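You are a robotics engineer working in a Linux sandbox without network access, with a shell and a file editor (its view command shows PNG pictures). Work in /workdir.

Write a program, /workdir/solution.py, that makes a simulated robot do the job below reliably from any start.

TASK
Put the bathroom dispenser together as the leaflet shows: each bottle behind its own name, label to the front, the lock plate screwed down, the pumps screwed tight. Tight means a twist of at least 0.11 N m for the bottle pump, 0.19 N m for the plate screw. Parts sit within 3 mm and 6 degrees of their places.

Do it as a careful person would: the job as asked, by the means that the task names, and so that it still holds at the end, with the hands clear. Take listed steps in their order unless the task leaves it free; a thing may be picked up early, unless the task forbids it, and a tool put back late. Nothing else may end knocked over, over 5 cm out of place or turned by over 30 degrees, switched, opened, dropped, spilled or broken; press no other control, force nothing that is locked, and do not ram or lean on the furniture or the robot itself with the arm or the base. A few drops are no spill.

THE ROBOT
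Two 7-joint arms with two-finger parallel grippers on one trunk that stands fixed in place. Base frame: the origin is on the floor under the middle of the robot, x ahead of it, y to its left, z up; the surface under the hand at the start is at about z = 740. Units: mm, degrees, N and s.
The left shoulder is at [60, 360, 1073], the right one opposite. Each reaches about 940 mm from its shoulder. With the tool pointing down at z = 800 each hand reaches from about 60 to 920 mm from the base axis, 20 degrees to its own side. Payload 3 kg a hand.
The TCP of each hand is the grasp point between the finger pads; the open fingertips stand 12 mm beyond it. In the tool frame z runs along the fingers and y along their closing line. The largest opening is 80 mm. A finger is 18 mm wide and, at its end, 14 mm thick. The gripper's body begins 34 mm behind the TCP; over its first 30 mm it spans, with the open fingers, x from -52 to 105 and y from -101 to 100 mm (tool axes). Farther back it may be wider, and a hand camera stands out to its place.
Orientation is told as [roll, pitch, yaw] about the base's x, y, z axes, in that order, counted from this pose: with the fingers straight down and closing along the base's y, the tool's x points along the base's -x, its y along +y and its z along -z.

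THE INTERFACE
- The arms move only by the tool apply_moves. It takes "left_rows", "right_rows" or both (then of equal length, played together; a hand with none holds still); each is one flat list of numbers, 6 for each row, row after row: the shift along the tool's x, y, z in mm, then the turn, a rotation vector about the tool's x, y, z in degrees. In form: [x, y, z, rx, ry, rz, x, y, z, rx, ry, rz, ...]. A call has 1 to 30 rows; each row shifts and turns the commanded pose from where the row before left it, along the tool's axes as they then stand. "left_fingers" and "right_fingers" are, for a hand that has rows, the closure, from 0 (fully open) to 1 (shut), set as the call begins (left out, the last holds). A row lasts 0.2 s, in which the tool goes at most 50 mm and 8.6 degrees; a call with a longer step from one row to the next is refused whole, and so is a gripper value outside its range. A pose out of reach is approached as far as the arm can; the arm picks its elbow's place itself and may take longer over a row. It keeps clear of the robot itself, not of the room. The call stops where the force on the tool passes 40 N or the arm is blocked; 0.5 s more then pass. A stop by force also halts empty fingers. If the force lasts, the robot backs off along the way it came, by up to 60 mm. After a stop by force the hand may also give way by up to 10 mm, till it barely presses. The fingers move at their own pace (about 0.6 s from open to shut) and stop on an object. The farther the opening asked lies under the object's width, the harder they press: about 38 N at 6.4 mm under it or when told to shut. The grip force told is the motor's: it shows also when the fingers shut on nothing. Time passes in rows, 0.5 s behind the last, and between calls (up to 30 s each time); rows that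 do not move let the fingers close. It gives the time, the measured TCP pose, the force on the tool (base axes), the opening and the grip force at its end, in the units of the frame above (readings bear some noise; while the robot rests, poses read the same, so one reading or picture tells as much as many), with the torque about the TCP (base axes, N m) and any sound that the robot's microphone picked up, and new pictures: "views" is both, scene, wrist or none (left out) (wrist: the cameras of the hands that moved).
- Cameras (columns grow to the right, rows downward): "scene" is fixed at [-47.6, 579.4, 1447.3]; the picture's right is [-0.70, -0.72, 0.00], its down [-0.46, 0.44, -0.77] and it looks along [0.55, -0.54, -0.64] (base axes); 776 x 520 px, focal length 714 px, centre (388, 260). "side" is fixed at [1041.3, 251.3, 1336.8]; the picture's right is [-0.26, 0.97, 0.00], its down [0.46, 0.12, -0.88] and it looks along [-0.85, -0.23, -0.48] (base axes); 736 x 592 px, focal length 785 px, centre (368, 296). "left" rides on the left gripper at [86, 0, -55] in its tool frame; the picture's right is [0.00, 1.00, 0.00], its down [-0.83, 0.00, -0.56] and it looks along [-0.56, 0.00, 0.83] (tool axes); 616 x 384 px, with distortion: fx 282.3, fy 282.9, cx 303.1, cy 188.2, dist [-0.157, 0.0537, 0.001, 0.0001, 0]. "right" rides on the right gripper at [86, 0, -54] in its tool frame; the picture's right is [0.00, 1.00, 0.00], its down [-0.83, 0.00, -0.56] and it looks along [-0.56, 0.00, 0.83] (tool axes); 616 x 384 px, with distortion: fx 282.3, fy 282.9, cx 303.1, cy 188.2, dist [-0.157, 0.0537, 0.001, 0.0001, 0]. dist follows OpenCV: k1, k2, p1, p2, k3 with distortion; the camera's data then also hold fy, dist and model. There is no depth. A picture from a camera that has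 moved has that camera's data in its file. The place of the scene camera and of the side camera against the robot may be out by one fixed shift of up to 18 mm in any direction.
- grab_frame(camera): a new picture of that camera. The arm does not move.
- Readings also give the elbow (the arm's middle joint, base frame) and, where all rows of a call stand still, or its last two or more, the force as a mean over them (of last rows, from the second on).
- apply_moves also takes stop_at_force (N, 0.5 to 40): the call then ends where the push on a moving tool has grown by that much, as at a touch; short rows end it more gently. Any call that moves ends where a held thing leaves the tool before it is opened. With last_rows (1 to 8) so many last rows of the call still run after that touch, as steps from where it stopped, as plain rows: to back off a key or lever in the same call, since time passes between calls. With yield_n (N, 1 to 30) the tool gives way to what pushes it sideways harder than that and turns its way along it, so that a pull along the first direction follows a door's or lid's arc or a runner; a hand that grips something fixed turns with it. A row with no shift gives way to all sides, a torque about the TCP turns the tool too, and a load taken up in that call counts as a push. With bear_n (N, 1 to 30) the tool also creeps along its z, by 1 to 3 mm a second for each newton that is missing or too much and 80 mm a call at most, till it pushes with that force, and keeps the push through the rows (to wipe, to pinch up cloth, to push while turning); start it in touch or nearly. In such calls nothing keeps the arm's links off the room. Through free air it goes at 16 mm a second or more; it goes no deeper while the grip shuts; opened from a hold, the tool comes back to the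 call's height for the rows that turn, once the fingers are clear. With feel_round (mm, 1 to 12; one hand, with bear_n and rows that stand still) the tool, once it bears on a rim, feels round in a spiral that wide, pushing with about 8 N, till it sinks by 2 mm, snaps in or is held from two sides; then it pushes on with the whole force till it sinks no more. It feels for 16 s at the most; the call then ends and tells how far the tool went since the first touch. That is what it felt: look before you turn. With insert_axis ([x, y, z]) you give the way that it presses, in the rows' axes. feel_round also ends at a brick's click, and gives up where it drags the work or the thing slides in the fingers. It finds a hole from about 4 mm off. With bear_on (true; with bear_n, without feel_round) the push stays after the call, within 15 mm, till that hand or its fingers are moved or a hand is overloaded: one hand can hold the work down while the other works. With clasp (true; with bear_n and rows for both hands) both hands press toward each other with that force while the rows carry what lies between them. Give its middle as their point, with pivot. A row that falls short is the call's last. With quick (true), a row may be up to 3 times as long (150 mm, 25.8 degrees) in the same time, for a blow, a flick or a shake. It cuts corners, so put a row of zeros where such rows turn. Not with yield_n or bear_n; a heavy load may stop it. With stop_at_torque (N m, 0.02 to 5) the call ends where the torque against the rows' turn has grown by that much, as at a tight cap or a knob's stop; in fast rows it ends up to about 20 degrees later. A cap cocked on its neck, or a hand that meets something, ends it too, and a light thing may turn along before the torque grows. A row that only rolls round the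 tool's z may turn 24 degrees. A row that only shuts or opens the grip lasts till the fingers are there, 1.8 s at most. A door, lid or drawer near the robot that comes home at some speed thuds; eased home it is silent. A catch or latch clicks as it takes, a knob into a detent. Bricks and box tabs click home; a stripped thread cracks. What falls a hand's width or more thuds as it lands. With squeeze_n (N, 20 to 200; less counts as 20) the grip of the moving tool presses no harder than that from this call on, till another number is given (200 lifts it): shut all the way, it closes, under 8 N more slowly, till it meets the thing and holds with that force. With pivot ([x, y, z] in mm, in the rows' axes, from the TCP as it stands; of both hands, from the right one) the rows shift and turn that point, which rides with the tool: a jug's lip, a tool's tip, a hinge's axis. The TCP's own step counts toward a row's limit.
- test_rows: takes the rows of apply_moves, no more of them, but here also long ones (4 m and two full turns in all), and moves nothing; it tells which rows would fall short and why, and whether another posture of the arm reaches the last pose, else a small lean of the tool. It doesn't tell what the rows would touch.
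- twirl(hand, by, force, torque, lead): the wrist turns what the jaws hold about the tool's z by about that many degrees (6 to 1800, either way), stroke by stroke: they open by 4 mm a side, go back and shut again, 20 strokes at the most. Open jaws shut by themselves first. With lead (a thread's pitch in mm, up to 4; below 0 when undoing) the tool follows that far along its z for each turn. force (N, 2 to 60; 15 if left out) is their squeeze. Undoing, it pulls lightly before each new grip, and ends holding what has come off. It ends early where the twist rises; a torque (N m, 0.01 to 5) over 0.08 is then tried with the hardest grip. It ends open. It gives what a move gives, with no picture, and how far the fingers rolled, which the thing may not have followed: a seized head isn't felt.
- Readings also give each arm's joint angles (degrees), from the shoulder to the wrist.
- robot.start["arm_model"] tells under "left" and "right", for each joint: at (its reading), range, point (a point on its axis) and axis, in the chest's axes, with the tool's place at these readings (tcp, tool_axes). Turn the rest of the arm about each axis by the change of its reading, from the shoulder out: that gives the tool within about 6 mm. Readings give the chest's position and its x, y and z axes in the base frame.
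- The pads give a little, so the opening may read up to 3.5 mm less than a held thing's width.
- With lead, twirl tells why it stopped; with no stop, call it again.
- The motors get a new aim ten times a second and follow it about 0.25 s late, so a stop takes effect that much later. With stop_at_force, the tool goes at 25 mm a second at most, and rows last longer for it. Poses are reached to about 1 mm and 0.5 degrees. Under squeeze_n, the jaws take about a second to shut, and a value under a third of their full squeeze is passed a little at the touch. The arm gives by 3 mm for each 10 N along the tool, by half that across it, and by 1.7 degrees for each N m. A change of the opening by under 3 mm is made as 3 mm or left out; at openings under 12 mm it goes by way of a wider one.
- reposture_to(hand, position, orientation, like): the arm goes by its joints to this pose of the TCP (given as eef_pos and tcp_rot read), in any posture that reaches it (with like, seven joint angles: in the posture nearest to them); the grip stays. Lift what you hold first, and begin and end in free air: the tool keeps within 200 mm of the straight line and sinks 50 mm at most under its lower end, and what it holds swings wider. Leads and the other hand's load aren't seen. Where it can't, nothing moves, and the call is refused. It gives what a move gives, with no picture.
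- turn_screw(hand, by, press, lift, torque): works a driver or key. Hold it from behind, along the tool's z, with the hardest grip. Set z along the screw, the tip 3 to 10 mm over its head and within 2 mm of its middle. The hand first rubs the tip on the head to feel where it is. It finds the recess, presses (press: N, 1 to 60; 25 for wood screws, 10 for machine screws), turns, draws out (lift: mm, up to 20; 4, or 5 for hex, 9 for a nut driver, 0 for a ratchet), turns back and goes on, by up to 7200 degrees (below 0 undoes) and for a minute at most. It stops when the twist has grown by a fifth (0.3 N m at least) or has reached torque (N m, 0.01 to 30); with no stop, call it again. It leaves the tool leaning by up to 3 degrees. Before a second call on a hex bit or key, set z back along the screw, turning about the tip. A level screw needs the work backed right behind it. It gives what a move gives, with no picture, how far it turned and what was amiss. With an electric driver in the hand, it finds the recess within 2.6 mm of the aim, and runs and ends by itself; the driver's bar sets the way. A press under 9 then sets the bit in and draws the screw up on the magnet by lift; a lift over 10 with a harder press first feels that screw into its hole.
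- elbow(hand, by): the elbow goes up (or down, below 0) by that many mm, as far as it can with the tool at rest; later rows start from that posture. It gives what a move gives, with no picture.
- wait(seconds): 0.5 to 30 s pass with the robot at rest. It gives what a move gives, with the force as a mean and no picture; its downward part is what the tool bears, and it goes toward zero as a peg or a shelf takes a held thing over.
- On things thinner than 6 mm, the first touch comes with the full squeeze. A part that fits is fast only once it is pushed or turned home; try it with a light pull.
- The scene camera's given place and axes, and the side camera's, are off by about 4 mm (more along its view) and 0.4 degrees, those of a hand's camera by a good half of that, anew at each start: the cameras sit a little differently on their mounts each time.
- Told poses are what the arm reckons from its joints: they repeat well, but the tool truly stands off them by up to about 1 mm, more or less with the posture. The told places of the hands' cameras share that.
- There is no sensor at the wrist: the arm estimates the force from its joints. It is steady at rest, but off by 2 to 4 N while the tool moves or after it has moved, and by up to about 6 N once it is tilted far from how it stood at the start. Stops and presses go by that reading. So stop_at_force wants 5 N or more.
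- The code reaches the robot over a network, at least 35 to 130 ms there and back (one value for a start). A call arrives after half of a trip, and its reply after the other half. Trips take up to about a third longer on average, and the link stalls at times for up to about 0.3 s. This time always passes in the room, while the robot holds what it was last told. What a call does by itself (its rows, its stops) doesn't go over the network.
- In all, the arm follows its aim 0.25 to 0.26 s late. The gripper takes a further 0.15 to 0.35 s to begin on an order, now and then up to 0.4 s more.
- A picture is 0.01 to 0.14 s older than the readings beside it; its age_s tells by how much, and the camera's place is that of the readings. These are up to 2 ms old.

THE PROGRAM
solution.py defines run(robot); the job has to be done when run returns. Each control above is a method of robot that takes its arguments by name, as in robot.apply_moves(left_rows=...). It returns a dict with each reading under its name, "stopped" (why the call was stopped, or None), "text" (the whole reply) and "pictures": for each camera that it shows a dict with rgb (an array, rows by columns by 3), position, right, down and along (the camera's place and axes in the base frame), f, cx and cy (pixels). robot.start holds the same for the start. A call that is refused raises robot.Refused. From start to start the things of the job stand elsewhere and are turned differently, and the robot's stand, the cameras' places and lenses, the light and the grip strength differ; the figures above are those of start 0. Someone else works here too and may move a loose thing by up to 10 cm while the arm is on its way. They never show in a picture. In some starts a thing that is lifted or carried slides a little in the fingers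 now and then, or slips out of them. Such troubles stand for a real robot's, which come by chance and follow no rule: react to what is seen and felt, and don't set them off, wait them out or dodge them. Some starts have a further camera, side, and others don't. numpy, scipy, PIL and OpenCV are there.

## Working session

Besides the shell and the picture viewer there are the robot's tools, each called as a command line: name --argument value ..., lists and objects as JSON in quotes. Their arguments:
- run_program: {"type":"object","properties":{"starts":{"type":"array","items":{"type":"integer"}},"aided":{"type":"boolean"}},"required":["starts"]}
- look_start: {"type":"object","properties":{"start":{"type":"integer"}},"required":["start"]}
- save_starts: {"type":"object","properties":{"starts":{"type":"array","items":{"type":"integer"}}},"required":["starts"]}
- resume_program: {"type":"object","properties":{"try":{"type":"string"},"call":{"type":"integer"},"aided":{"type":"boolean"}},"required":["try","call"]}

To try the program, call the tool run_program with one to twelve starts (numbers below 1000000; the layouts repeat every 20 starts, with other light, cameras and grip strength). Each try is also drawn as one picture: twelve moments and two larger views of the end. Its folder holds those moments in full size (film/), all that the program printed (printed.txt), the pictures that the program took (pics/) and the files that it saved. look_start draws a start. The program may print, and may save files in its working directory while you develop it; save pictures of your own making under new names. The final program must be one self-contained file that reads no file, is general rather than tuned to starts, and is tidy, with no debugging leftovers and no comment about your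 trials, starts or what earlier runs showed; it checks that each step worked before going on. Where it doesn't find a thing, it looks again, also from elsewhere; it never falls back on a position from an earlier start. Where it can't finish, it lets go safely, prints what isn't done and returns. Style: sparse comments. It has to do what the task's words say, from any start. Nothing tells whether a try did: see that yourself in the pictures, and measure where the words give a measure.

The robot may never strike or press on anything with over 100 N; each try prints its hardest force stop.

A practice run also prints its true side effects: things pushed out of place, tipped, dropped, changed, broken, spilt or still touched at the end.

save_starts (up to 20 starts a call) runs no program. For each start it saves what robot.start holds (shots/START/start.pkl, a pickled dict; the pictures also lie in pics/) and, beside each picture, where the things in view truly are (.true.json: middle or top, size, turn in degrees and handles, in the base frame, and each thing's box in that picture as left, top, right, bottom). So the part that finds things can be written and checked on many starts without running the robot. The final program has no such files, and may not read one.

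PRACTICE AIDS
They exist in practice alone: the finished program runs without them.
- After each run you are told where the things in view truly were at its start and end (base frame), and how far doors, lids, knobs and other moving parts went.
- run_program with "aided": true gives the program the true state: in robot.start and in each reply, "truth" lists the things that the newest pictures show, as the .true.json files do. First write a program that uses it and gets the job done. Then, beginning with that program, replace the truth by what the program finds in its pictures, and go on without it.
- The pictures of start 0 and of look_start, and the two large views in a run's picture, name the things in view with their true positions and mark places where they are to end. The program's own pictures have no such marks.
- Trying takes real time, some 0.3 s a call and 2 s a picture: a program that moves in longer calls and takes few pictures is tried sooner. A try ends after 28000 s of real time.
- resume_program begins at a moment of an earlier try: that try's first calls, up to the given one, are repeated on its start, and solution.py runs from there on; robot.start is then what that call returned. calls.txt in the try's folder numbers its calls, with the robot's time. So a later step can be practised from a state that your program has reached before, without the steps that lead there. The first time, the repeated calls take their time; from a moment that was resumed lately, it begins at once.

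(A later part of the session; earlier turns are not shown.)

```bash
cd /workdir; sed -n 1,330p dev/src/g_job.py
```

```text
# ---------------------------------------------------------------- moving things

APPROACH = 130.0
STEEP = 58.0
Plan = namedtuple("Plan", "cost hand grasp")


def anything(hand, grasp):
    return 0.0


def turned(seat):
    """A seat for a round thing, at all yaws."""
    return [Thing(None, compose(seat.local, upright((0, 0, 0), yaw)), carrier=seat.carrier) for yaw in range(0, 360, 30)]


def room_between(given, taken):
    """The gap between two hands while a thing passes from one grasp to the other."""
    shapes = [Thing(gripper(round(opening)), backed(given.pose, back))
              for opening, back in ((given.width, 0), (given.opening, 0), (given.opening, 40))]
    obstacles = Obstacles(shapes)
    return min(obstacles.clearance(gripper(taken.opening), backed(taken.pose, back)) for back in (0, 30, 60))


class Mover(Finder):
    """Chooses hands and grasps, and takes things up. A purpose tells what it costs to go on with a hand and a grasp."""

    def to_seats(self, thing, seats, tilt=None, only=None):
        """With a tilt, rough grasps will do too, as long as the hand ends up leaning no more than that."""
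        obstacles = self.scene.obstacles(thing)

        def purpose(hand, grasp):
            if only not in (None, hand) or grasp.rough and not tilt:
                return np.inf
            poses = [compose(seat.pose, grasp.pose) for seat in seats]
            poses = [pose for pose in poses if -pose[1][2, 2] > np.cos(np.radians(tilt or 90))]
            return hand.ease(poses, [grasp] * len(poses), obstacles).min(initial=np.inf)

        return purpose

    def to_hands(self, wanted):
        def purpose(hand, grasp):
            gap = max((room_between(grasp, end) for end in wanted.get(hand.other, ())), default=0)
            return 3 * ramp(-gap, -12, -4) if gap > 4 else np.inf

        return purpose

    def plan(self, thing, purpose, start=None, grasps=None):
        """The easiest hand and grasp for a purpose, or None."""
        ghost, obstacles = Thing(thing.model, start or thing.pose), self.scene.obstacles(thing)
        grasps = [grasp for grasp in grasps or self.scene.grasps(ghost) if -grip_on(ghost, grasp)[1][2, 2] > 0.5]
        tools, itself, best = [grip_on(ghost, grasp) for grasp in grasps], Obstacles([ghost]), Plan(np.inf, None, None)
        for hand in self.hands:
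            if not hand.load:
                costs = hand.ease(tools, grasps, obstacles) + [grasp.cost for grasp in grasps]
                for i in np.argsort(costs):
                    if costs[i] < best.cost and itself.clearance(gripper(grasps[i].opening), tools[i]) > 1:
                        best = min(best, Plan(costs[i] + purpose(hand, grasps[i]), hand, grasps[i]), key=lambda plan: plan.cost)
        return best if best.hand else None

    def take(self, thing, plan):
        if not plan:
            raise Trouble(f"no hand can get at the {thing.name}")
        plan.hand.other.park()
        plan.hand.pick(thing, plan.grasp)
        return plan.hand

    def free_spots(self, thing, lying):
        """Groups of seats on open parts of the board, the nearest and roomiest first."""
        model, obstacles = thing.model, self.scene.obstacles(thing)
        tall = obstacles.cloud[obstacles.cloud[:, 2] > self.scene.floor + 45]
        stances = [(tilt, height) for tilt, height, _ in model.stances
                   if (tilt[2, 2] < 0.7) == lying and abs(height + (model.corners @ tilt[2]).min()) < 3]
        spots = carry(self.board.pose, lattice(np.linspace(-90, 90, 5), np.arange(-270, 271, 45), 0))

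        def remoteness(spot):
            return norm((spot - thing.middle)[:2]) - 8 * min(120, np.linalg.norm((tall - spot)[:, :2], axis=1).min())

        for spot in sorted(spots, key=remoteness):
            turns = [(spin(Z * yaw) @ self.board.R @ tilt, height) for yaw in range(0, 360, 45) for tilt, height in stances]
            seats = [Thing(model, (at_height(spot - R @ model.middle, self.scene.floor + height), R)) for R, height in turns]
            seats = [seat for seat in seats if self.scene.on_board(seat.corners).all()
                     and obstacles.clearance(model, raised(seat.pose, 10)) > 8]
            if seats:
                yield seats

    def set_down(self, hand, seats):
        thing, seat = hand.load, hand.easiest(seats)
        if seat.carrier:
            return hand.put_in(seat, 15 - thing.model.corners[:, 2].min(), 4)
        hand.other.park()
        hand.bring(raised(hand.holding_at(seat.pose), 25))
        if hand.lower(seat.pose) > 8 and not seat.lies:
            raise Trouble(f"the {thing.name} does not come to stand on the board")
        hand.leave(None)
        thing.pose, thing.found = seat.pose, not seat.lies
        hand.withdraw(min(80, hand.width + 18))

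    def put_aside(self, hand):
        """Leaves a hand's load where it is safe."""
        thing = hand.load
        holes = [turned(seat) for seat in self.seats(thing) if thing in self.pumps + self.screws and self.is_free(seat, thing)]
        for stops in itertools.chain(holes, self.free_spots(thing, False), self.free_spots(thing, True)):
            if np.isfinite(self.to_seats(thing, stops, STEEP)(hand, hand.grasp)):
                return self.set_down(hand, stops)
        raise Trouble(f"there is no room to put the {thing.name} down")

    def stand_up(self, thing, stops):
        self.set_down(self.fetch(thing, self.to_seats(thing, stops, STEEP)), stops)
        self.find(thing)

    def rough_grasps(self, thing):
        """The most promising ways to get hold of a thing at all."""
        grasps = self.scene.grasps(thing) + (self.scene.snatches(thing) if thing.tipped else [])
        obstacles, tools = self.scene.obstacles(thing), [grip_on(thing, grasp) for grasp in grasps]
        costs = np.min([hand.ease(tools, grasps, obstacles) for hand in self.hands], axis=0) + [grasp.cost for grasp in grasps]
        grasps = [grasps[i] for i in np.argsort(costs)[:50] if np.isfinite(costs[i])]
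        return [self.scene.centred(thing, grasp, obstacles) if grasp.start else grasp for grasp in grasps]

    def shift(self, thing, purpose):
        """Moves a thing to where it can be taken up for a purpose."""
        grasps, options = self.rough_grasps(thing), []
        for stops in itertools.islice(self.free_spots(thing, thing.tipped), 14 if grasps else 0):
            for stop in stops:
                onward = self.plan(thing, purpose, stop.pose)
                if onward:
                    options.append((onward.cost + norm(stop.p - thing.p) / 300, stop))
        best = None
        for cost, stop in sorted(options, key=lambda option: option[0]):
            plan = (not best or cost < best[0] - 2) and self.plan(thing, self.to_seats(thing, [stop], STEEP), grasps=grasps)
            if plan and (not best or cost + plan.cost < best[0]):
                best = cost + plan.cost, plan, stop
        if best:
            self.set_down(self.take(thing, best[1]), [best[2]])
            self.find(thing)

    def drag(self, screw):
        """Pinches a hemmed-in screw any way round, and draws it along the board into the open."""
        obstacles, grasp, options = self.scene.obstacles(screw), Grasp(None, 26, 0), []
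        middle = at_height(screw.middle, screw.corners[:, 2].min() + FINGERTIP + 0.7)
        starts = [(middle + pointing(yaw) @ offset, pointing(yaw))
                  for yaw in range(0, 360, 15) for offset in lattice((0, -6, 6), (0, -3, 3), 0)]
        for hand in self.hands:
            if not hand.load:
                costs = hand.ease(starts, [grasp] * len(starts), obstacles) + [norm(p - middle) / 5 for p, _ in starts]
                options.append((costs.min(), hand, starts[costs.argmin()]))
        cost, hand, (p, R) = min(options, key=lambda option: option[0])

        def room(way):
            free = min(obstacles.clearance(gripper(16), (p + share * way, R)) for share in (0.2, 0.4, 0.6, 0.8, 1))
            spot = ring(middle + way, 25, 4)
            return (free > 1) * self.scene.on_board(spot).all() * np.linalg.norm(obstacles.cloud - middle - way, axis=1).min()

        way = max((way for length in (25, 45, 70) for way in ring(0 * Z, length)), key=room)
        if np.isfinite(cost) and room(way):
            hand.other.park()
            hand.reach((p + Z * 30, R), grasp.opening)
            hand.settle((p + Z * 25, R))
            hand.sink((p, R))
            hand.grip(0, 20)
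            hand.sink((hand.pose[0] + way + Z, R))
            hand.withdraw(grasp.opening)
            screw.pose = screw.p + way, screw.R
            self.find(screw)

    def fetch(self, thing, purpose):
        """Takes a thing up for a purpose, first moving it to a better place if need be."""
        if thing.held:
            if np.isfinite(purpose(thing.carrier, thing.carrier.grasp)):
                return thing.carrier
            self.put_aside(thing.carrier)
            self.find(thing)
        plan = self.plan(thing, purpose)
        if not plan:
            if thing in self.screws:
                self.drag(thing)
            else:
                self.shift(thing, purpose)
            plan = self.plan(thing, purpose)
        return self.take(thing, plan)

    def meetings(self, thing, grips):
        """Poses of a thing in mid-air for two hands at these poses in its frame, the easiest first."""
        axes = [grips[hand][1][:, 2] for hand in self.hands]
        middle = np.mean([grips[hand][0] for hand in self.hands], axis=0)
        level = Rotation.align_vectors([(0, 1, -1), (0, -1, -1)], axes)[0].as_matrix()
        poses = []
        for x, y, yaw, lean in itertools.product((380, 430, 480), (-60, 0, 60), (0, 25, -25), (0, 15, -15)):
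            R = spin(Z * yaw) @ spin(X * lean) @ level
            pose = vec(x, y, 0) - R @ middle, R
            parts = [Thing(thing.model, pose)] + [Thing(gripper(80), compose(pose, grips[hand])) for hand in self.hands]
            poses.append((pose[0] + Z * (self.scene.ceiling + 10 - min(part.corners[:, 2].min() for part in parts)), R))
        rooms = [hand.room([backed(compose(pose, grips[hand]), back) for pose in poses])
                 for hand in self.hands for back in (0, APPROACH)]
        leaflet = Obstacles([self.scene.leaflet])
        for room, pose in sorted(zip(np.min(rooms, axis=0), poses), key=lambda pair: -pair[0]):
            if room > 5 and all(leaflet.clearance(gripper(80), compose(pose, grip)) > 20 for grip in grips.values()):
                yield room, pose

    def hand_over(self, thing, grasps):
        """Passes a held thing to the other hand, which takes it by one of the grasps."""
        giver, taker = thing.carrier, thing.carrier.other
        held = inverse(thing.local)
        options = []
        for grasp in grasps:
            gap = room_between(giver.grasp._replace(pose=held), grasp)
            for room, pose in itertools.islice(self.meetings(thing, {giver: held, taker: grasp.pose}), int(gap > 3)):
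                options.append((min(room, 25) + min(gap, 15) - 5 * grasp.cost, grasp, pose))
        if not options:
            raise Trouble(f"the {thing.name} can't be passed to the {taker.name} hand")
        _, grasp, pose = max(options, key=lambda option: option[0])

        def before(back):
            return backed(compose(thing.pose, grasp.pose), back)

        taker.park()
        giver.reach(giver.holding_at(pose))
        taker.reach(before(APPROACH), grasp.opening)
        for back in (60, 0):
            taker.check(thing)
            if taker.sink(before(back)):
                raise Trouble(f"the fingers met something on their way to the {thing.name}")
        taker.close_on(thing, grasp)
        giver.load = None
        giver.grip(giver.grasp.opening)
        giver.go(backed(giver.aim, APPROACH), step=20.0)
        giver.park()
        taker.feel_load()


# ---------------------------------------------------------------- the job

TRIES = 8
STROKE = 186.5
SCREW_TWIST, PUMP_TWIST = 0.28, 0.17


def turn_since(before, after):
    """How far the tool has turned clockwise, seen from above."""
    return wrap(swing_twist(before)[1] - swing_twist(after)[1] - 90) + 90


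def seat_over(points, z):
    """The pose whose y axis runs from the last point to the first."""
    return upright(at_height(np.mean(points, axis=0), z), heading(points[0] - points[-1]) - 90)


class Job(Mover):

    def __init__(self, link):
        super().__init__(link)
        self.done = set()
        self.screw_in, self.pump_on, self.to_turn = {}, {}, {}
        self.driver_home, self.driver_side = None, None

    def seat_bottle(self, bottle):
        seat = self.holder.seat(0, self.pocket[bottle], POCKET_FLOOR)
        for thing in (self.holder, *(other for other in self.bottles if other not in self.done and other is not bottle), bottle):
            self.find(thing)
        if bottle.fallen:
            self.stand_up(bottle, [stop for stops in itertools.islice(self.free_spots(bottle, False), 4) for stop in stops])
        if not bottle.held:
            self.read_label(bottle)
        self.fetch(bottle, self.to_seats(bottle, [seat])).put_in(seat, POCKET_RIM - POCKET_FLOOR + 10, 14)
        view = self.look_at_side(bottle, 0)
        if not self.scene.shows(bottle, [view]):
            raise Trouble(f"the {bottle.name} does not stand in its pocket")
        bottle.pose = seat.pose
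        if self.faces(bottle, [view]).get(0, 1) < PRINTED / 2:
            self.labelled.discard(bottle)
            raise Trouble(f"the {bottle.name} does not show its label")
        self.done.add(bottle)

    def plate_seats(self):
        return [self.holder.seat(0, 0, POST_HEIGHT, yaw=yaw) for yaw in (0, 180)]

    def take_plate(self):
        self.find(self.plate)
        only = None if self.done.issuperset(self.bottles) else self.right
        self.fetch(self.plate, self.to_seats(self.plate, self.plate_seats(), only=only))

    def measure_tops(self):
        """Locates the holder by its posts. Returns the middles of the necks, in the holder's frame."""
        def tops():
            return ([self.holder.at(0, y, POST_HEIGHT) for y in POSTS],
                    [self.holder.at(0, y, POCKET_FLOOR + BOTTLE_HEIGHT) for y in POCKETS])

        self.find(self.holder)
        hand = self.plate.carrier.other
        hand.other.park()
        view = hand.look_at(np.vstack(tops()), self.holder, distances=(200, 240))
        hand.check(self.holder, view)
        self.holder.pose = seat_over([centre_of(POST_TOP, top, view, "post") for top in tops()[0]], self.holder.p[2])
        return carry(inverse(self.holder.pose), [centre_of(MOUTH, top, view, "neck") for top in tops()[1]])

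    def lay_plate(self):
        hand, necks = self.plate.carrier, self.measure_tops()
        log("  necks", *necks)
        seat = hand.easiest(self.plate_seats())
        over_necks = Thing(None, compose(seat_over(necks, POST_HEIGHT), (0 * Z, seat.local[1])), carrier=self.holder)
        height = necks[0][2] - POST_HEIGHT
        hand.hover(over_necks, height + 6)
        for _ in range(3):
            view = hand.view()
            hand.check(self.plate, view)
            view.moving.clear()
            guess = min(carry(self.holder.pose, necks), key=lambda neck: norm(neck - view.eye[0]))
            error = centre_of(MOUTH, guess, view, "neck") - guess
            self.holder.pose = self.holder.p + error, self.holder.R
            hand.settle(raised(hand.holding_at(over_necks.pose), height + 6), self.plate.local[0])
            if norm(error) < 1.5:
                break
        hand.lower_in(raised(over_necks.pose, height - 9), 5, np.inf)
        if not hand.sink(raised(hand.holding_at(seat.pose), 6), 15, 3.0):
            hand.settle(raised(hand.holding_at(seat.pose), 6), self.plate.local[0])
        hand.lower_in(seat.pose, 7)
        hand.leave(self.holder)
        hand.withdraw(hand.grasp.opening)
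        self.plate.pose = seat.pose
        if not self.confirm(self.plate):
            raise Trouble("the lock plate does not lie on its posts")
        self.done.add(self.plate)

    def spare(self, things, used, place):
        """The handiest of the things that are not used up."""
        def handiness(thing):
            plan = thing.found and not thing.held and self.plan(thing, anything)
            away = norm((thing.p - place)[:2])
```

```bash
cd /workdir; sed -n 331,660p dev/src/g_job.py
```

```text
            return not thing.held, not thing.found, away > 10, not plan, thing.fallen, away + 50 * (plan.cost if plan else 0)

        return min((thing for thing in things if thing not in used.values()), key=handiness)

    def set_screw(self, screw, y):
        """Stands a screw in a post. Returns the hand, which still holds it."""
        seats = turned(self.plate.seat(0, y, PLATE_THICKNESS + SCREW_LOOSE))
        hand = self.fetch(screw, self.to_seats(screw, seats, 105))
        seat, height = hand.easiest(seats), SCREW_LENGTH - SCREW_LOOSE + 5
        hand.hover(seat, height)
        if screw.crosswise:
            self.gauge_screw(hand, screw, seat, height)
        for _ in range(3):
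            view = hand.view()
            hand.check(screw, view)
            guess = self.plate.at(0, y, PLATE_THICKNESS)
            error = centre_of(HOLE, guess, view, "screw hole") - guess
            self.plate.pose = self.plate.p + error, self.plate.R
            hand.settle(raised(hand.holding_at(seat.pose), height), screw.local[0], 0.3)
            if norm(error) < 1:
                break
        hand.lower_in(seat.pose, 1 if screw.crosswise else 2.2, 3)
        return hand

    def gauge_screw(self, hand, screw, seat, height):
        """Touches the plate beside the hole, which tells how far the screw stands out of the fingers."""
        beside = seat.p + 9 * hand.aim[1][:, 1] + Z * (SCREW_LENGTH - SCREW_LOOSE), seat.R
        hand.go(raised(hand.holding_at(beside), 5))
        gap = hand.lower(beside)
        screw.pose = raised(screw.pose, -gap)
        hand.shift(Z * 5)
        hand.settle(raised(hand.holding_at(seat.pose), height), screw.local[0])

    def start_screw(self, y):
        """Puts a screw in. One that lies is first stood up in the post that a level hand gets at."""
        screw = self.spare(self.screws, self.screw_in, self.plate.at(0, y, 0))
        self.find(screw)
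        upending = screw.fallen
        hand = self.set_screw(screw, max(POSTS) if upending else y)
        hand.leave(self.plate)
        if not upending:
            self.run_down(hand, screw, y)
        hand.withdraw(hand.grasp.opening)

    def run_down(self, hand, screw, y):
        """Turns a screw in with the fingers, then feels how far its head stands proud."""
        hand.press(4); st(hand, "pressed")
        for _ in range(3):
            hand.twirl(760, SCREW_PITCH); st(hand, "twirled")
            if hand.width < 8:
                raise Trouble("the screw does not stay in its hole")
        hand.go(backed(hand.aim, 10), step=8.0)
        hand.grip(0)
        head = self.plate.at(0, y, PLATE_THICKNESS + SCREW_HEAD)
        hand.sink((head + Z * (FINGERTIP - 7), hand.aim[1]), 6, 1.5)
        proud = hand.pose[0][2] - FINGERTIP - head[2]; log("proud", proud)
        screw.pose = upright(head + Z * np.clip(proud, 0, SCREW_LOOSE - SCREW_HEAD))
        if not -2.5 < proud < 3.5:
            raise Trouble("the screw does not go down its thread")
        self.screw_in[y] = screw

    def stroke_start(self, hand, screw):
        """The yaw from which the wrist can turn a whole stroke clockwise."""
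        return hand.yaw_for(screw.p, hand.WRIST_MID) + STROKE / 2

    def driving_room(self, hand, screw):
        start = self.stroke_start(hand, screw)
        return hand.room([(screw.p + Z * 220, pointing(start - turn)) for turn in np.linspace(0, STROKE, 4)]).min()

    def take_driver(self, screw):
        """Brings the screwdriver end-on into a hand that can turn the screw."""
        rooms = {hand: min(self.driving_room(hand, screw) for screw in self.screws if screw not in self.done) for hand in self.hands}
        users = [hand for hand in self.hands if rooms[hand] > 10] or [max(self.hands, key=lambda h: self.driving_room(h, screw))]
        log("rooms", list(rooms.values()))
        if self.driver.held and (self.driver.carrier.other if self.driver.crosswise else self.driver.carrier) not in users:
            self.return_driver()
        if not self.driver.held:
            self.find(self.driver)
            self.driver_home = self.driver_home or Thing(None, self.driver.pose)
            self.driver_side = self.fetch(self.driver, self.to_hands(dict.fromkeys(users, DRIVER.grasps))).grasp
        if self.driver.crosswise:
            self.hand_over(self.driver, DRIVER.grasps)
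        return self.driver.carrier

    def return_driver(self):
        if not self.driver.held:
            self.find(self.driver)
            self.fetch(self.driver, self.to_seats(self.driver, [self.driver_home], STEEP))
        if not self.driver.crosswise:
            self.hand_over(self.driver, [self.driver_side])
        self.driver.carrier.put_in(self.driver_home, 15, 9)
        if not self.confirm(self.driver):
            raise Trouble("the screwdriver does not lie where it was put")
        self.driver_home = None

    @property
    def tip(self):
        """The tip of the held screwdriver, in the tool's frame."""
        return carry(self.driver.local, DRIVER_TIP)

    def shift_tip(self, tip):
        """Swings and slides the screwdriver in the fingers so that its tip is here."""
        R = spin(swing_between(self.driver.local[1][:, 2], unit(tip))) @ self.driver.local[1]
        self.driver.local = tip - R @ DRIVER_TIP, R

    def aim_bit(self, hand, screw):
        """Locates the bit and the screw's head in one picture."""
        view = hand.view()
        hand.check(self.plate, view)
        view.moving.clear()
        bit = Thing(BIT, (self.driver.at(*DRIVER_TIP), self.driver.R), "bit")
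        if fit(bit, [view], (), vec(4, 2, 0, 0, 0, 0), hand.pose[1]) < GOOD_MATCH:
            raise Trouble("the screwdriver's bit is not where it was")
        self.shift_tip(carry(inverse(hand.pose), bit.p))
        in_hole = screw.local
        if fit(screw, [view], [self.plate], vec(2, 2, 0, 0, 0, 0), reaches=(3, 2, 2)) < GOOD_MATCH:
            screw.local = in_hole

    def gauge_bit(self, hand):
        """Touches the plate with the bit, which tells how far along the camera's ray it is."""
        hand.press(4, 5)
        eye, tip = hand.lens.mount[0], self.tip
        deeper = self.driver.at(*DRIVER_TIP)[2] - self.plate.at(0, 0, PLATE_THICKNESS)[2]
        if abs(deeper) > 8:
            raise Trouble("the screwdriver's bit does not reach the plate where it should")
        self.shift_tip(tip + (tip - eye) * deeper / (tip - eye)[2])

    def stroke(self, hand):
        """Turns the screwdriver as far as the wrist goes. Returns whether the screw holds against it."""
        def turn(rows, step, rest=0, **options):
            return hand.play([[0, 0, 0, *unit(self.tip) * step]] * rows + [STILL] * rest, pivot=self.tip, bear_n=9, **options)

        start = hand.pose[1]
        for _ in range(3):
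            left = STROKE - turn_since(start, hand.pose[1])
            stopped = left > 12 and turn(int(left / 6.2), 6.2, stop_at_torque=0.35); self.say("turn %s left %.0f" % (bool(stopped), left))
            if not stopped:
                break
            twists = [0]
            while len(twists) < 6:
                turn(1, 3, 2); self.say("step")
                twists.append(hand.read("torque")[2])
                if np.mean(twists[-2:]) > SCREW_TWIST:
                    return True
        return False

    def draw_bit(self, hand):
        """Eases the twist, so that the bit comes out without lifting the holder."""
        axis = unit(self.tip)
        for _ in range(4):
            hand.play([[0, 0, 0, *axis * -3], STILL], pivot=self.tip)
            hand.play([[*axis * -5.5, 0, 0, 0]] * 2 + [STILL] * 2); self.say("lift")
            if hand.read("wrist_force")[2] > -5:
                break
            hand.play([[*axis * 7, 0, 0, 0]])

    def say(self, tag):
        hand = self.driver.carrier; screw = min(self.screws, key=lambda s: norm(s.p - hand.pose[0]))
        log("@", tag, self.driver.at(*DRIVER_TIP) - screw.p, "tip", self.tip, "Tz", hand.read("torque")[2], "F", hand.read("wrist_force"), vs_truth(screw))

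    def tighten_screw(self, y):
        screw = self.screw_in[y]
        hand = self.take_driver(screw)
        start = pointing(self.stroke_start(hand, screw))
        beside = 11 * start[:, 1] * np.sign(start[:, 1] @ (self.plate.p - screw.p))
        screw.pose = self.plate.seat(0, y, PLATE_THICKNESS + SCREW_HEAD).pose

        def over(offset):
            R = spin(swing_between(start @ unit(self.tip), -Z)) @ start
            return screw.p + offset - R @ self.tip, R

        hand.other.park()
        hand.reach(over(beside + Z * 14))
        hand.check(self.driver)
        self.aim_bit(hand, screw)
        hand.settle(over(beside + Z * 2), self.tip)
        self.gauge_bit(hand); self.say("plate")
        for shift in (0, 0, 0.7, -0.7, 0, 0):
            hand.go(over(beside + Z * 5))
            self.aim_bit(hand, screw)
            hand.settle(over(shift * start[:, 0] + Z * 3), self.tip, 0.25); self.say("over")
            hand.press(9, 5); self.say("down")
            tight = self.stroke(hand)
            self.draw_bit(hand)
            if tight:
                self.done.add(screw)
                return hand.go(hand.above(raised(hand.aim, 25)), step=10.0)
        raise Trouble("the screw does not get tight")

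    def set_pump(self, bottle):
        """Stands a pump in a bottle. It will be tight after whole turns, so its nozzle has to point to the front now."""
        seat = bottle.seat(0, 0, BOTTLE_HEIGHT + PUMP_LOOSE, yaw=wrap(self.holder.yaw - bottle.yaw))
        pump = self.spare(self.pumps, self.pump_on, bottle.p)
        self.find(pump)
        if pump.fallen:
            self.stand_up(pump, turned(seat))
        if not pump.held:
            self.read_nozzle(pump)
        for _ in range(3):
            self.fetch(pump, self.to_seats(pump, [seat])).put_in(seat, PUMP_TUBE - PUMP_LOOSE + 10, 3)
            pump.pose = upright(at_height(pump.p, seat.p[2]), pump.yaw)
            self.read_nozzle(pump)
            if abs(wrap(pump.yaw - self.holder.yaw)) < 3.5:
                break
        self.pump_on[bottle], self.to_turn[pump] = pump, 360 * PUMP_TURNS

    def turn_pump(self, hand, pump):
        """One stroke on the collar. At the thread's end it goes on a little, and returns the twist felt there."""
        angle, last = np.clip(self.to_turn[pump], 20, 180), self.to_turn[pump] < 190
        start = min((pointing(pump.yaw + half) for half in (0, 180)),
                    key=lambda R: abs(hand.wrist_angle(pump.p, R) - hand.side * angle / 2 - hand.WRIST_MID))
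        over = pump.p + Z * 50, start
        if norm(hand.aim[0] - over[0]) > 10:
            hand.reach(over, 50)
        hand.go(over)
        hand.check(pump)
        hand.settle((pump.p + Z * 50, start))
        if hand.sink((pump.p, start), step=8.0):
            raise Trouble("the fingers met something on their way to the pump")
        if hand.grip(0, PUMP.squeeze) < 28:
            raise Trouble("the pump was not gripped well")
        top, twists = hand.press(4, 2), [0]
        hand.roll(angle, 20, bear_n=4, stop_at_torque=0.8)
        for _ in range(4 * last):
            hand.play([[0, 0, 0, 0, 0, 4], STILL], bear_n=4)
            twists.append(hand.read("torque")[2])
        sunk, turned = top - hand.pose[0][2], turn_since(start, hand.pose[1]); log("@ stroke", sunk, turned, twists)
        self.to_turn[pump] -= turned
        pump.pose = pump.p - Z * PUMP_PITCH * turned / 360, spin(Z * -turned) @ pump.R
        hand.grip(50)
        hand.go((pump.p + Z * 50, hand.aim[1]), step=20.0)
        if turned > 150 and sunk < 0.2 * PUMP_PITCH:
            self.to_turn[pump] += turned
            raise Trouble("the pump does not go down its thread")
        return np.mean(twists[-3:])

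    def tighten_pump(self, bottle):
        """It is tight when the wrist feels the twist and the nozzle stays behind the fingers."""
        pump = self.pump_on[bottle]
        hand = min(self.hands, key=lambda hand: norm(bottle.p - hand.shoulder) + 0.3 * norm(bottle.p - hand.aim[0]))
        hand.other.park()
        for _ in range(12):
            twist = self.turn_pump(hand, pump)
            if self.to_turn[pump] < 0:
                lag = self.read_nozzle(pump); log("@ lag", lag, twist, vs_truth(pump))
                if lag > 7 and twist > PUMP_TWIST:
                    return self.done.add(pump)
        raise Trouble("the pump does not get tight")

    def pending(self):
        """The steps that are still to do, in their order. The plate is taken before the middle bottle hems it in."""
        if not self.pocket:
            yield "find the parts", self.survey
        first, middle, last = sorted(self.bottles, key=lambda bottle: self.pocket.get(bottle, 0))
        for bottle in (first, last, middle):
            if bottle is middle and self.plate not in self.done and (self.plate.crosswise or not self.plate.held):
                yield "take the lock plate", self.take_plate
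            if bottle not in self.done:
                yield f"seat the {bottle.name}", partial(self.seat_bottle, bottle)
        if self.plate not in self.done:
            yield "lay the lock plate", self.lay_plate
        for side, y in zip(("right", "left"), sorted(POSTS)):
            if y not in self.screw_in:
                yield f"put in the {side} screw", partial(self.start_screw, y)
        for side, y in zip(("right", "left"), sorted(POSTS)):
            if self.screw_in.get(y) not in self.done:
                yield f"tighten the {side} screw", partial(self.tighten_screw, y)
        if self.driver_home:
            yield "put the screwdriver back", self.return_driver
        for bottle in (first, middle, last):
            if bottle not in self.pump_on:
                yield f"put a pump on the {bottle.name}", partial(self.set_pump, bottle)
            if self.pump_on.get(bottle) not in self.done:
                yield f"tighten the pump on the {bottle.name}", partial(self.tighten_pump, bottle)
        if self.board not in self.done:
            yield "clear the hands", self.clear

    def clear(self):
        for hand in self.hands:
            hand.park()
        self.done.add(self.board)

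    def let_go(self, hand):
        if hand.load is self.driver:
            self.return_driver()
        else:
            self.put_aside(hand)

    def recover(self, afresh):
        """Brings both hands into free air and takes stock. To begin afresh, they put down what they were working with."""
        for hand in sorted(self.hands, key=lambda hand: bool(hand.load)):
            hand.retreat()
        for hand in self.hands:
            if hand.load:
                hand.find_load()
        if self.pocket:
            self.find(self.holder)
        for hand in self.hands:
            if afresh and hand.load and (hand.load is not self.plate or self.done.issuperset(self.bottles)):
                self.let_go(hand)

    def assemble(self):
        tries, failed = Counter(), None
        while max(tries.values(), default=0) < TRIES:
            name = "take stock"
            try:
                if failed:
                    self.recover(afresh=tries[failed] % 3 == 0)
                name, step = next(self.pending(), (None, None))
                if not step:
                    return
                checkpoint(self, name)
                step()
                failed = None
            except Trouble as trouble:
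                print(f"Could not {name}: {trouble}.")
                tries[name] += 1
                failed = name

    def give_up(self):
        """Puts down what the hands hold and takes them away, as far as that can be done."""
        for action in (Hand.retreat, self.let_go, Hand.park):
            for hand in self.hands:
                if hand.load or action != self.let_go:
                    with suppress(Trouble):
                        action(hand)
```

```bash
cd /workdir; cat dev/src/f_finder.py; cat dev/src/dbg.py
```

```text
# ---------------------------------------------------------------- finding things

class Finder:
    """Knows the parts of the job, and finds them with the hands' cameras."""

    def __init__(self, link):
        self.scene = scene = Scene()
        self.hands = self.right, self.left = Hand(link, "right", scene), Hand(link, "left", scene)
        self.left.other, self.right.other = self.right, self.left
        self.board = scene.board
        self.holder, self.plate = scene.add(HOLDER, "holder"), scene.add(PLATE, "lock plate")
        self.driver = scene.add(DRIVER, "screwdriver")
        self.bottles = [scene.add(model, f"{name} bottle") for name, model in BOTTLES.items()]
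        self.screws = [scene.add(SCREW, "screw") for _ in POSTS]
        self.pumps = [scene.add(PUMP, "pump") for _ in POCKETS]
        self.pocket, self.labelled = {}, set()

    def survey(self):
        for hand in self.hands:
            hand.park()
        overviews = self.find_board()
        self.place_leaflet(overviews)
        for hand, zones in ((self.right, [(-220, self.pumps)]),
                            (self.left, [(230, self.bottles), (70, [self.driver, *self.screws])])):
            overviews += self.calibrate(hand)
            self.place_leaflet(overviews)
            views = []
            for y, things in zones:
                centre = self.board.at(0, y, 0)
                views += self.scan(hand, centre)
                for thing in things:
                    thing.pose = upright(centre)
                    self.spot(thing, views, centre, (160, 190))
            for bottle in self.bottles:
                if bottle.found and not bottle.lies and self.scene.refit(bottle, views) > GOOD_MATCH:
                    self.judge_label(bottle, views)
        self.read_tags()

    def overview(self, hand, at):
        hand.other.park()
        return hand.view_from(hand.viewpoint(at, 470, 0, 22))

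    def find_board(self):
        for hand, y in ((self.right, -80), (self.left, 120), (self.right, -250), (self.left, -40)):
            centre = vec(480, y, self.scene.floor)
            views = [self.overview(hand, centre)]
            if self.spot(self.board, views, centre, (220, 260)):
                self.scene.fixtures.found = True
                if all(self.spot(thing, views, self.board.p, (150, 340)) for thing in (self.holder, self.plate)):
                    return views
        raise Trouble("the board with the holder and the plate was not found")

    def place_leaflet(self, views):
        """It stands behind the board, more or less to one side."""
        leaflet, stance = self.scene.leaflet, Stance(self.board.R, 0, (0,))
        _, leaflet.pose = search(LEAFLET, [stance], views, self.board.p, (0, 120), self.scene.resting(leaflet))[0][0]
        leaflet.found = True

    def calibrate(self, hand):
        """Corrects the camera's mount from views of the plate from opposite sides, and returns them."""
        for _ in range(3):
            views = [self.overview(hand, self.plate.p)]
            if self.scene.refit(self.plate, views) < GOOD_MATCH / 2:
                self.spot(self.plate, views, self.board.p, (150, 340))
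            views += [hand.view_from(hand.viewpoint(self.plate.at(20, 0, 10), 240, yaw)) for yaw in (0, -170 * hand.side)]
            height = self.plate.p[2]
            if fit(self.plate, views, self.scene.resting(), FLAT + vec(0, 0, 5, 0, 0, 0), LEVEL,
                   (8, 6, 4, 3, 2, 2, 2), hand.lens) > GOOD_MATCH:
                rise = (self.plate.p[2] - height) * (1 if hand is self.right else 0.5)
                self.plate.pose = at_height(self.plate.p, height), self.plate.R
                self.scene.floor += rise
                for thing in (self.board, *self.scene.things):
                    if not thing.carrier:
                        thing.pose = thing.p + Z * rise, thing.R
                for thing in (self.board, self.holder):
                    self.scene.refit(thing, views)
                return views
            hand.lens.error = np.zeros(6)
        raise Trouble(f"the {hand.name} camera did not show the plate clearly")

    def read_tags(self):
        """Gives each bottle the pocket whose name tag has its colour."""
        tags = {y: carry(self.holder.pose, NAME_TAG + (-0.5, y, 0)) for y in POCKETS}
        hand = self.looker(self.holder.p)
        views = [hand.look_at(np.vstack(list(tags.values())), self.holder, facing=-self.holder.R[:, 0])]
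        share = {(bottle, y): share_of(bottle.model.solids[0].colour, tags[y], views).mean()
                 for bottle in self.bottles for y in POCKETS}
        order = max(itertools.permutations(POCKETS), key=lambda ys: sum(share[pair] for pair in zip(self.bottles, ys)))
        self.pocket = dict(zip(self.bottles, order))

    def looker(self, point):
        """The hand that is to look at a point. The other one makes room."""
        hand = min(self.hands, key=lambda h: norm(point - h.shoulder) + 350 * bool(h.load) + 0.2 * norm(point - h.aim[0]))
        hand.other.park()
        return hand

    def scan(self, hand, centre):
        area = centre + lattice(np.linspace(-120, 120, 5), np.linspace(-100, 100, 5), 15)
        views = []
        for _ in range(3):
            views.append(hand.look_at(area, unlike=views, distances=(280, 330)))
        return views

    def seats(self, thing):
        """The places made for a thing."""
        if thing in self.pumps:
            seats = [self.board.seat(*at, STAND_HEIGHT + PUMP_STANDING) for at in STANDS]
            return seats + [bottle.seat(0, 0, BOTTLE_HEIGHT + PUMP_LOOSE) for bottle in self.bottles
                            if bottle.carrier is self.holder]
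        if thing in self.screws:
            seats = [self.board.seat(*at, BLOCK_HEIGHT + SCREW_HEAD) for at in SCREW_HOLES]
            return seats + [self.plate.seat(0, y, PLATE_THICKNESS + SCREW_LOOSE) for y in POSTS if self.plate.carrier is self.holder]
        if thing in self.bottles:
            return [self.holder.seat(0, y, POCKET_FLOOR) for y in POCKETS]
        return [self.holder.seat(0, 0, POST_HEIGHT)] if thing is self.plate else []

    def is_free(self, place, thing):
        """Whether no other thing of this kind is at the place."""
        return not any(other.model is thing.model and norm(other.p - place.p) < 9 for other in self.scene.resting(thing))

    def can_rest(self, thing, others):
        """Whether a loose thing's pose is borne by something, and not inside anything."""
        above = self.scene.over_ground(thing.corners)
        borne = above < 5 or Obstacles(others).clearance(thing.model, thing.pose) < 5
        return borne and above > -14 and not any(other.contains(thing.marks, 3) for other in others)

    def spot(self, thing, views, centre, half=(220, 140), tumbled=False):
        """Searches the views for a thing: in its seats, on the board, perhaps askew. Returns whether it shows."""
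        best = GOOD_MATCH, thing.carrier, thing.local
        thing.found = False
        self.labelled.discard(thing)
        others = [other for other in self.scene.resting() if not other.rides_on(thing)]
        look = partial(search, thing.model, views=views, centre=at_height(centre, self.scene.floor), half=half, others=others)

        def guesses():
            seats = [seat for seat in self.seats(thing) if np.all(np.abs(seat.p - centre)[:2] < half)]
            yield [(seat.carrier, seat.pose) for seat in seats if self.is_free(seat, thing)], False
            for rank in zip(*look(thing.model.stances)):
                yield [(None, pose) for _, pose in rank], False
            if tumbled and thing.model not in (HOLDER, SCREW):
                ranked = sorted(itertools.chain(*look(thing.model.tumbles, fineness=30)), key=lambda entry: -entry[0])
                yield [(None, pose) for _, pose in ranked[:24]], True

        for poses, askew in guesses():
            for thing.carrier, pose in poses:
                thing.pose = pose
                if askew:
                    match = fit(thing, views, others, ASKEW, reaches=WIDE) - 0.1
                else:
                    match = self.scene.refit(thing, views)
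                match -= 0.2 * thing.suspect
                if match > best[0] and self.is_free(thing, thing) and (
                        norm(thing.p - pose[0]) < 12 if thing.carrier else self.can_rest(thing, others)):
                    best = match, thing.carrier, thing.local
            if best[0] > SURE_MATCH:
                break
        thing.match, thing.carrier, thing.local = best
        thing.found = thing.match > GOOD_MATCH
        return thing.found

    def confirm(self, thing):
        """Looks at a thing where it should be. Returns whether it is there."""
        hand, views = self.looker(thing.p), []
        for _ in range(2):
            views.append(hand.look_at(thing.marks, thing, views))
            if self.scene.shows(thing, views[-1:]) and thing.match > GOOD_MATCH + 0.2 * thing.suspect:
                return True
        return False

    def find(self, thing):
        if thing.held or thing.found and self.confirm(thing):
            return
        thing.found = False
        zones = sorted((self.board.at(0, y, 0) for y in (-220, 0, 220)), key=lambda zone: norm(zone - thing.p))
        for centre in [at_height(thing.middle, self.scene.floor), *zones]:
            if self.spot(thing, self.scan(self.looker(centre), centre), centre, tumbled=True) and self.confirm(thing):
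                return
        thing.found = False
        raise Trouble(f"the {thing.name} was not found")

    def read_nozzle(self, pump):
        """Looks down on a standing pump. Returns how far it is turned from where it was thought to point."""
        hand, views = self.looker(pump.p), []
        for _ in range(2):
            views.append(hand.look_at(ring(pump.at(0, 0, 25), 28), pump, views, distances=(180,), pitches=(12, 5)))
        if not self.scene.shows(pump, views):
            raise Trouble("the pump is not where it was")
        nozzles = [Thing(NOZZLE, (pump.p, spin(Z * yaw))) for yaw in range(0, 360, 4)]
        for nozzle in nozzles:
            fit(nozzle, views, (), vec(0, 0, 0, 0, 0, 2), reaches=(2, 2))
        before, pump.pose = pump.yaw, max(nozzles, key=lambda nozzle: nozzle.match).pose
        return wrap(pump.yaw - before)

    def faces(self, bottle, views):
        """For each side of a bottle that the views show, how much print it bears."""
        found = {}
        for yaw, view in itertools.product(SIDES, views):
            pose = compose(bottle.pose, upright((0, 0, 0), yaw))
            points = carry(pose, LABEL)
            few = points[::4, ::4].reshape(-1, 3)
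            facing = unit(few.mean(0) - view.eye[0]) @ pose[1][:, 0]
            if facing > 0.3 and view.sees(few, self.scene.resting(), bottle).mean() > 0.9:
                found[yaw] = max(found.get(yaw, 0), lettering(view, points))
        return found

    def judge_label(self, bottle, views):
        """Turns a bottle's frame so that the label is on its -x side, if the views tell. Returns the unseen sides."""
        faces = self.faces(bottle, views)
        unseen = [yaw for yaw in SIDES if yaw not in faces]
        printed = max(faces.values(), default=0) > PRINTED
        if printed or len(unseen) <= 1:
            yaw = max(faces, key=faces.get) if printed or not unseen else unseen[0]
            bottle.pose = compose(bottle.pose, upright((0, 0, 0), yaw))
            self.labelled.add(bottle)
        return unseen

    def look_at_side(self, bottle, yaw):
        pose = compose(bottle.pose, upright((0, 0, 0), yaw))
        points = carry(pose, LABEL[::6, ::6].reshape(-1, 3))
        return self.looker(bottle.p).look_at(points, bottle, facing=-pose[1][:, 0])

    def read_label(self, bottle):
        views, unseen = [], SIDES
        for yaw in sorted(SIDES, key=lambda yaw: abs(wrap(bottle.yaw + yaw - 180))):
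            if bottle not in self.labelled and yaw in unseen:
                views.append(self.look_at_side(bottle, yaw))
                unseen = self.judge_label(bottle, views)
        if bottle not in self.labelled:
            bottle.pose = compose(bottle.pose, upright((0, 0, 0), unseen[0]))
            self.labelled.add(bottle)


import pickle, builtins, time as _time, os, traceback
np.set_printoptions(suppress=True, precision=1, linewidth=220)
_print = builtins.print
DBG = dict(link=None, truth={}, n=0, job=None, quiet=0)
def log(*a):
    with open("log.txt", "a") as f: _print("%4.0f" % DBG["t"] if "t" in DBG else "", *a, file=f)
def print(*a):
    log("PRINT", *a); _print(*a)
_call = Link.call
def _logged(self, control, **a):
    DBG["link"] = self; DBG["calls"] = DBG.get("calls", 0) + 1
    r = _call(self, control, **a); DBG["t"] = r["time"]
    for l in r["text"].split("\n"):
        if l and not l.startswith(("time", "left_", "right_", "chest", "left joints", "right joints", "stops so far")) and "picture" not in l: log("   >>", l[:130])
    if r.get("pictures") and r.get("truth"): DBG["truth"] = r["truth"]
    return r
Link.call = _logged
TNAME = {"board": "board", "holder": "holder", "lock plate": "lock plate", "screwdriver": "driver", "screw": "plate screw", "pump": "pump"}
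def vs_truth(t):
    key = TNAME.get(t.name, t.name.split()[0])
    c = t.middle if t.name != "board" else t.p
    T = [q for q in DBG["truth"] if key in q["name"]]
    if not T: return ""
    q = min(T, key=lambda q: norm(vec(*q["centre"]) - c)); e = c - q["centre"]
    if t.name == "board": e[2] = 0
    return "| err %5.1f %5.1f %5.1f tyaw %d tilt %d" % (*e, wrap(q["yaw"] + 90), q["tilt"])
def tilt_of(t): return np.degrees(np.arccos(np.clip(t.R[2, 2], -1, 1)))
_fit = fit
def fit(thing, views, *a, **k):
    p0, R0 = thing.pose
    m = _fit(thing, views, *a, **k)
    key = (id(thing), getattr(views[0], "n", 0)); prev = DBG.get("lastfit", (None, 0)); DBG["lastfit"] = key, max(m, prev[1]) if prev[0] == key else m
    if not thing.name or prev[0] == key and m <= prev[1] + 0.01: return m
    log("  fit %-10s m%.2f v%s" % (thing.name[:10], m, ",".join(str(getattr(v, "n", "?")) for v in views)), thing.p, "yaw %.1f tilt %.1f" % (heading(thing.R[:, 2]) if thing.lies else thing.yaw, tilt_of(thing)), "d", thing.p - p0, "%.1f" % norm(rotvec_of(thing.R @ R0.T)), "HELD" if thing.held else "", vs_truth(thing))
    with open("fits.pkl", "ab") as f: pickle.dump(dict(views=[v.n for v in views], name=thing.name, before=(p0, R0), after=thing.pose, match=m, held=thing.carrier.name if thing.held else None, error=views[0].lens.error, t=DBG.get("t"),
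        others=[(o.name, o.pose) for o in DBG["job"].scene.resting(thing)], truth=DBG["truth"]), f)
    return m
_fit_area = fit_area
def fit_area(thing, views, others):
    p0, R0 = thing.pose; m = _fit_area(thing, views, others)
    if m > 0.3 or thing.found: log("  area %-10s m%.2f v%s" % (thing.name[:10], m, ",".join(str(v.n) for v in views)), thing.p, "yaw %.0f tilt %.0f" % (heading(thing.R[:, 2]), tilt_of(thing)), vs_truth(thing))
    with open("fits.pkl", "ab") as f: pickle.dump(dict(views=[v.n for v in views], name=thing.name, before=(p0, R0), after=thing.pose, match=m, held=None, error=views[0].lens.error, t=DBG.get("t"),
        others=[(o.name, o.pose) for o in others], truth=DBG["truth"]), f)
    return m
_view = Hand.view
def _v(self):
    v = _view(self); DBG["n"] += 1; v.n = DBG["n"]; pic = dict(self.link.now["pictures"][self.name])
    cv2.imwrite("v%03d.png" % v.n, pic.pop("rgb")[:, :, ::-1])
    pickle.dump(dict(pic=pic, arm=self.name, tool=self.pose, width=self.width, mount=self.lens.mount, wood=self.lens.wood, error=self.lens.error, truth=self.link.now.get("truth"), other=(self.other.pose, self.other.width),
        loads=[(h.load.name, h.load.pose) for h in (self, self.other) if h.load]), open("v%03d.pkl" % v.n, "wb"))
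    log(" view", v.n, self.name, self.pose[0], self.read("tcp_rot"), "q", np.round(self.read("joint angles")).astype(int), "elb", np.round(self.read("elbow")).astype(int))
    return v
Hand.view = _v
def st(arm, tag=""):
    log(tag, arm.name[0], arm.pose[0], arm.read("tcp_rot"), "F", arm.read("wrist_force"), "Tz", arm.read("torque")[2], "w", arm.width)
def traced(cls, *names, state=False):
    for name in names:
        def wrap_(f, name=name):
            def g(self, *a, **k):
                if not state: log("#", name, *[getattr(x, "name", "") for x in a], "call", DBG.get("calls"))
                r = f(self, *a, **k)
                if state: st(self, "  %s -> %s" % (name, np.round(r, 1) if isinstance(r, float) else r))
                return r
            return g
        if hasattr(cls, name): setattr(cls, name, wrap_(getattr(cls, name)))
_init = Finder.__init__
def _i(self, link):
    DBG["job"] = self; _init(self, link)
Finder.__init__ = _i
_faces = Finder.faces
def _f(self, b, views):
    r = _faces(self, b, views); log("  faces", b.name, "yaw %.0f" % b.yaw, {k: round(v, 2) for k, v in r.items()}, vs_truth(b)); return r
Finder.faces = _f
traced(Finder, "survey", "calibrate", "find", "spot", "read_label", "read_tags")
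traced(Hand, "pick", "hover", "withdraw", "find_load")
_clear = Hand.is_clear
def _ic(self, goals, obstacles):
    r = _clear(self, goals, obstacles)
    if r: log("  low way", *[g[0] for g in goals])
    return r
Hand.is_clear = _ic
traced(Hand, "close_on", "lower", state=True)
traced(Arm, "sink", "settle", state=True)
traced(Mover, "hand_over", "set_down", "fetch", "shift", "drag", "stand_up", "put_aside")
traced(Job, "seat_bottle", "lay_plate", "take_plate", "take_driver", "return_driver", "start_screw", "tighten_screw", "set_pump", "tighten_pump")
def describe(thing, g):
    p, R = grip_on(thing, g); s = "yaw %.0f" % swing_twist(R)[1]
    if g.rough: s += " z%.0f lean%.0f open%.0f" % (g.pose[0][2], np.degrees(np.arcsin(-g.pose[1][2, 2])), g.opening)
    if g.start: s += " skew%.0f off%.0f" % (norm(rotvec_of(g.start[1] @ g.pose[1].T)), norm(g.start[0] - g.pose[0]))
    return s
_plan = Mover.plan
def _p(self, thing, *a, **k):
    t0 = _time.process_time(); r = _plan(self, thing, *a, **k)
    if len(a) > 1 or k: return r
    log("  plan", thing.name, r and ("%.2f" % r.cost, r.hand.name, describe(thing, r.grasp)), "%.1fs" % (_time.process_time() - t0)); return r
Mover.plan = _p

import io, base64
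def _shared():
    d = {k: v for k, v in globals().items() if isinstance(v, (type, Model)) and getattr(v, "__module__", None) == Job.__module__ or isinstance(v, Model)}
    d.update({"B" + k: v for k, v in BOTTLES.items()}); return d
def checkpoint(job, name):
    log("=====", name, "call", DBG.get("calls"))
    ids = {id(v): k for k, v in _shared().items()}; link = job.left.link; ids[id(link.robot)] = "robot"; ids[id(link.now)] = "now"
    class P(pickle.Pickler):
        def persistent_id(self, o): return ids.get(id(o))
    with open("state%03d.pkl" % DBG.get("calls", 0), "wb") as f: P(f).dump((job, DBG["n"], DBG.get("calls", 0)))
def restore(robot, blob):
    d = dict(_shared(), robot=robot, now=robot.start)
    class U(pickle.Unpickler):
        def persistent_load(self, k): return d[k]
    job, DBG["n"], DBG["calls"] = U(io.BytesIO(base64.b64decode(blob))).load(); DBG["job"] = job
    for t in job.scene.things: t.__dict__.setdefault("phantoms", [])
    for h in job.hands: h.__dict__.setdefault("misses", [])
    return job
STATE = None
def make_job(robot):
    return restore(robot, STATE) if STATE else Job(Link(robot))

# fault injection: DROPS = [(name, nth pick, travel mm)]
DROPS = []
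_picks = Counter()
_close_on = Hand.close_on
def _co(self, thing, grasp):
    _close_on(self, thing, grasp)
    kind = thing.name.split()[-1]; _picks[kind] += 1
    DBG["drop" + self.name] = next((d for k, n, d in DROPS if k == kind and n == _picks[kind]), None)
Hand.close_on = _co
_play = Arm.play
def _pl(self, rows, opening=None, **options):
    left = DBG.get("drop" + self.name)
    if left is None or not self.load or options: return _play(self, rows, opening, **options)
    run = np.cumsum([norm(r[:3]) for r in rows])
    if run[-1] < left:
        DBG["drop" + self.name] = left - run[-1]; return _play(self, rows, opening, **options)
    k = int(np.searchsorted(run, left)); DBG["drop" + self.name] = None
    if k > 1: _play(self, rows[:k - 1], opening)
    log("INJECT drop", self.load.name, self.load.middle)
    _play(self, (rows[max(k - 1, 0):] + [STILL] * 4)[:4], min(80, self.width + 14))
    _play(self, [STILL] * 4); _play(self, [STILL], 0); self.aim, self.aim_known = self.pose, False
    return "the held thing left the tool (injected)"
Arm.play = _pl
```

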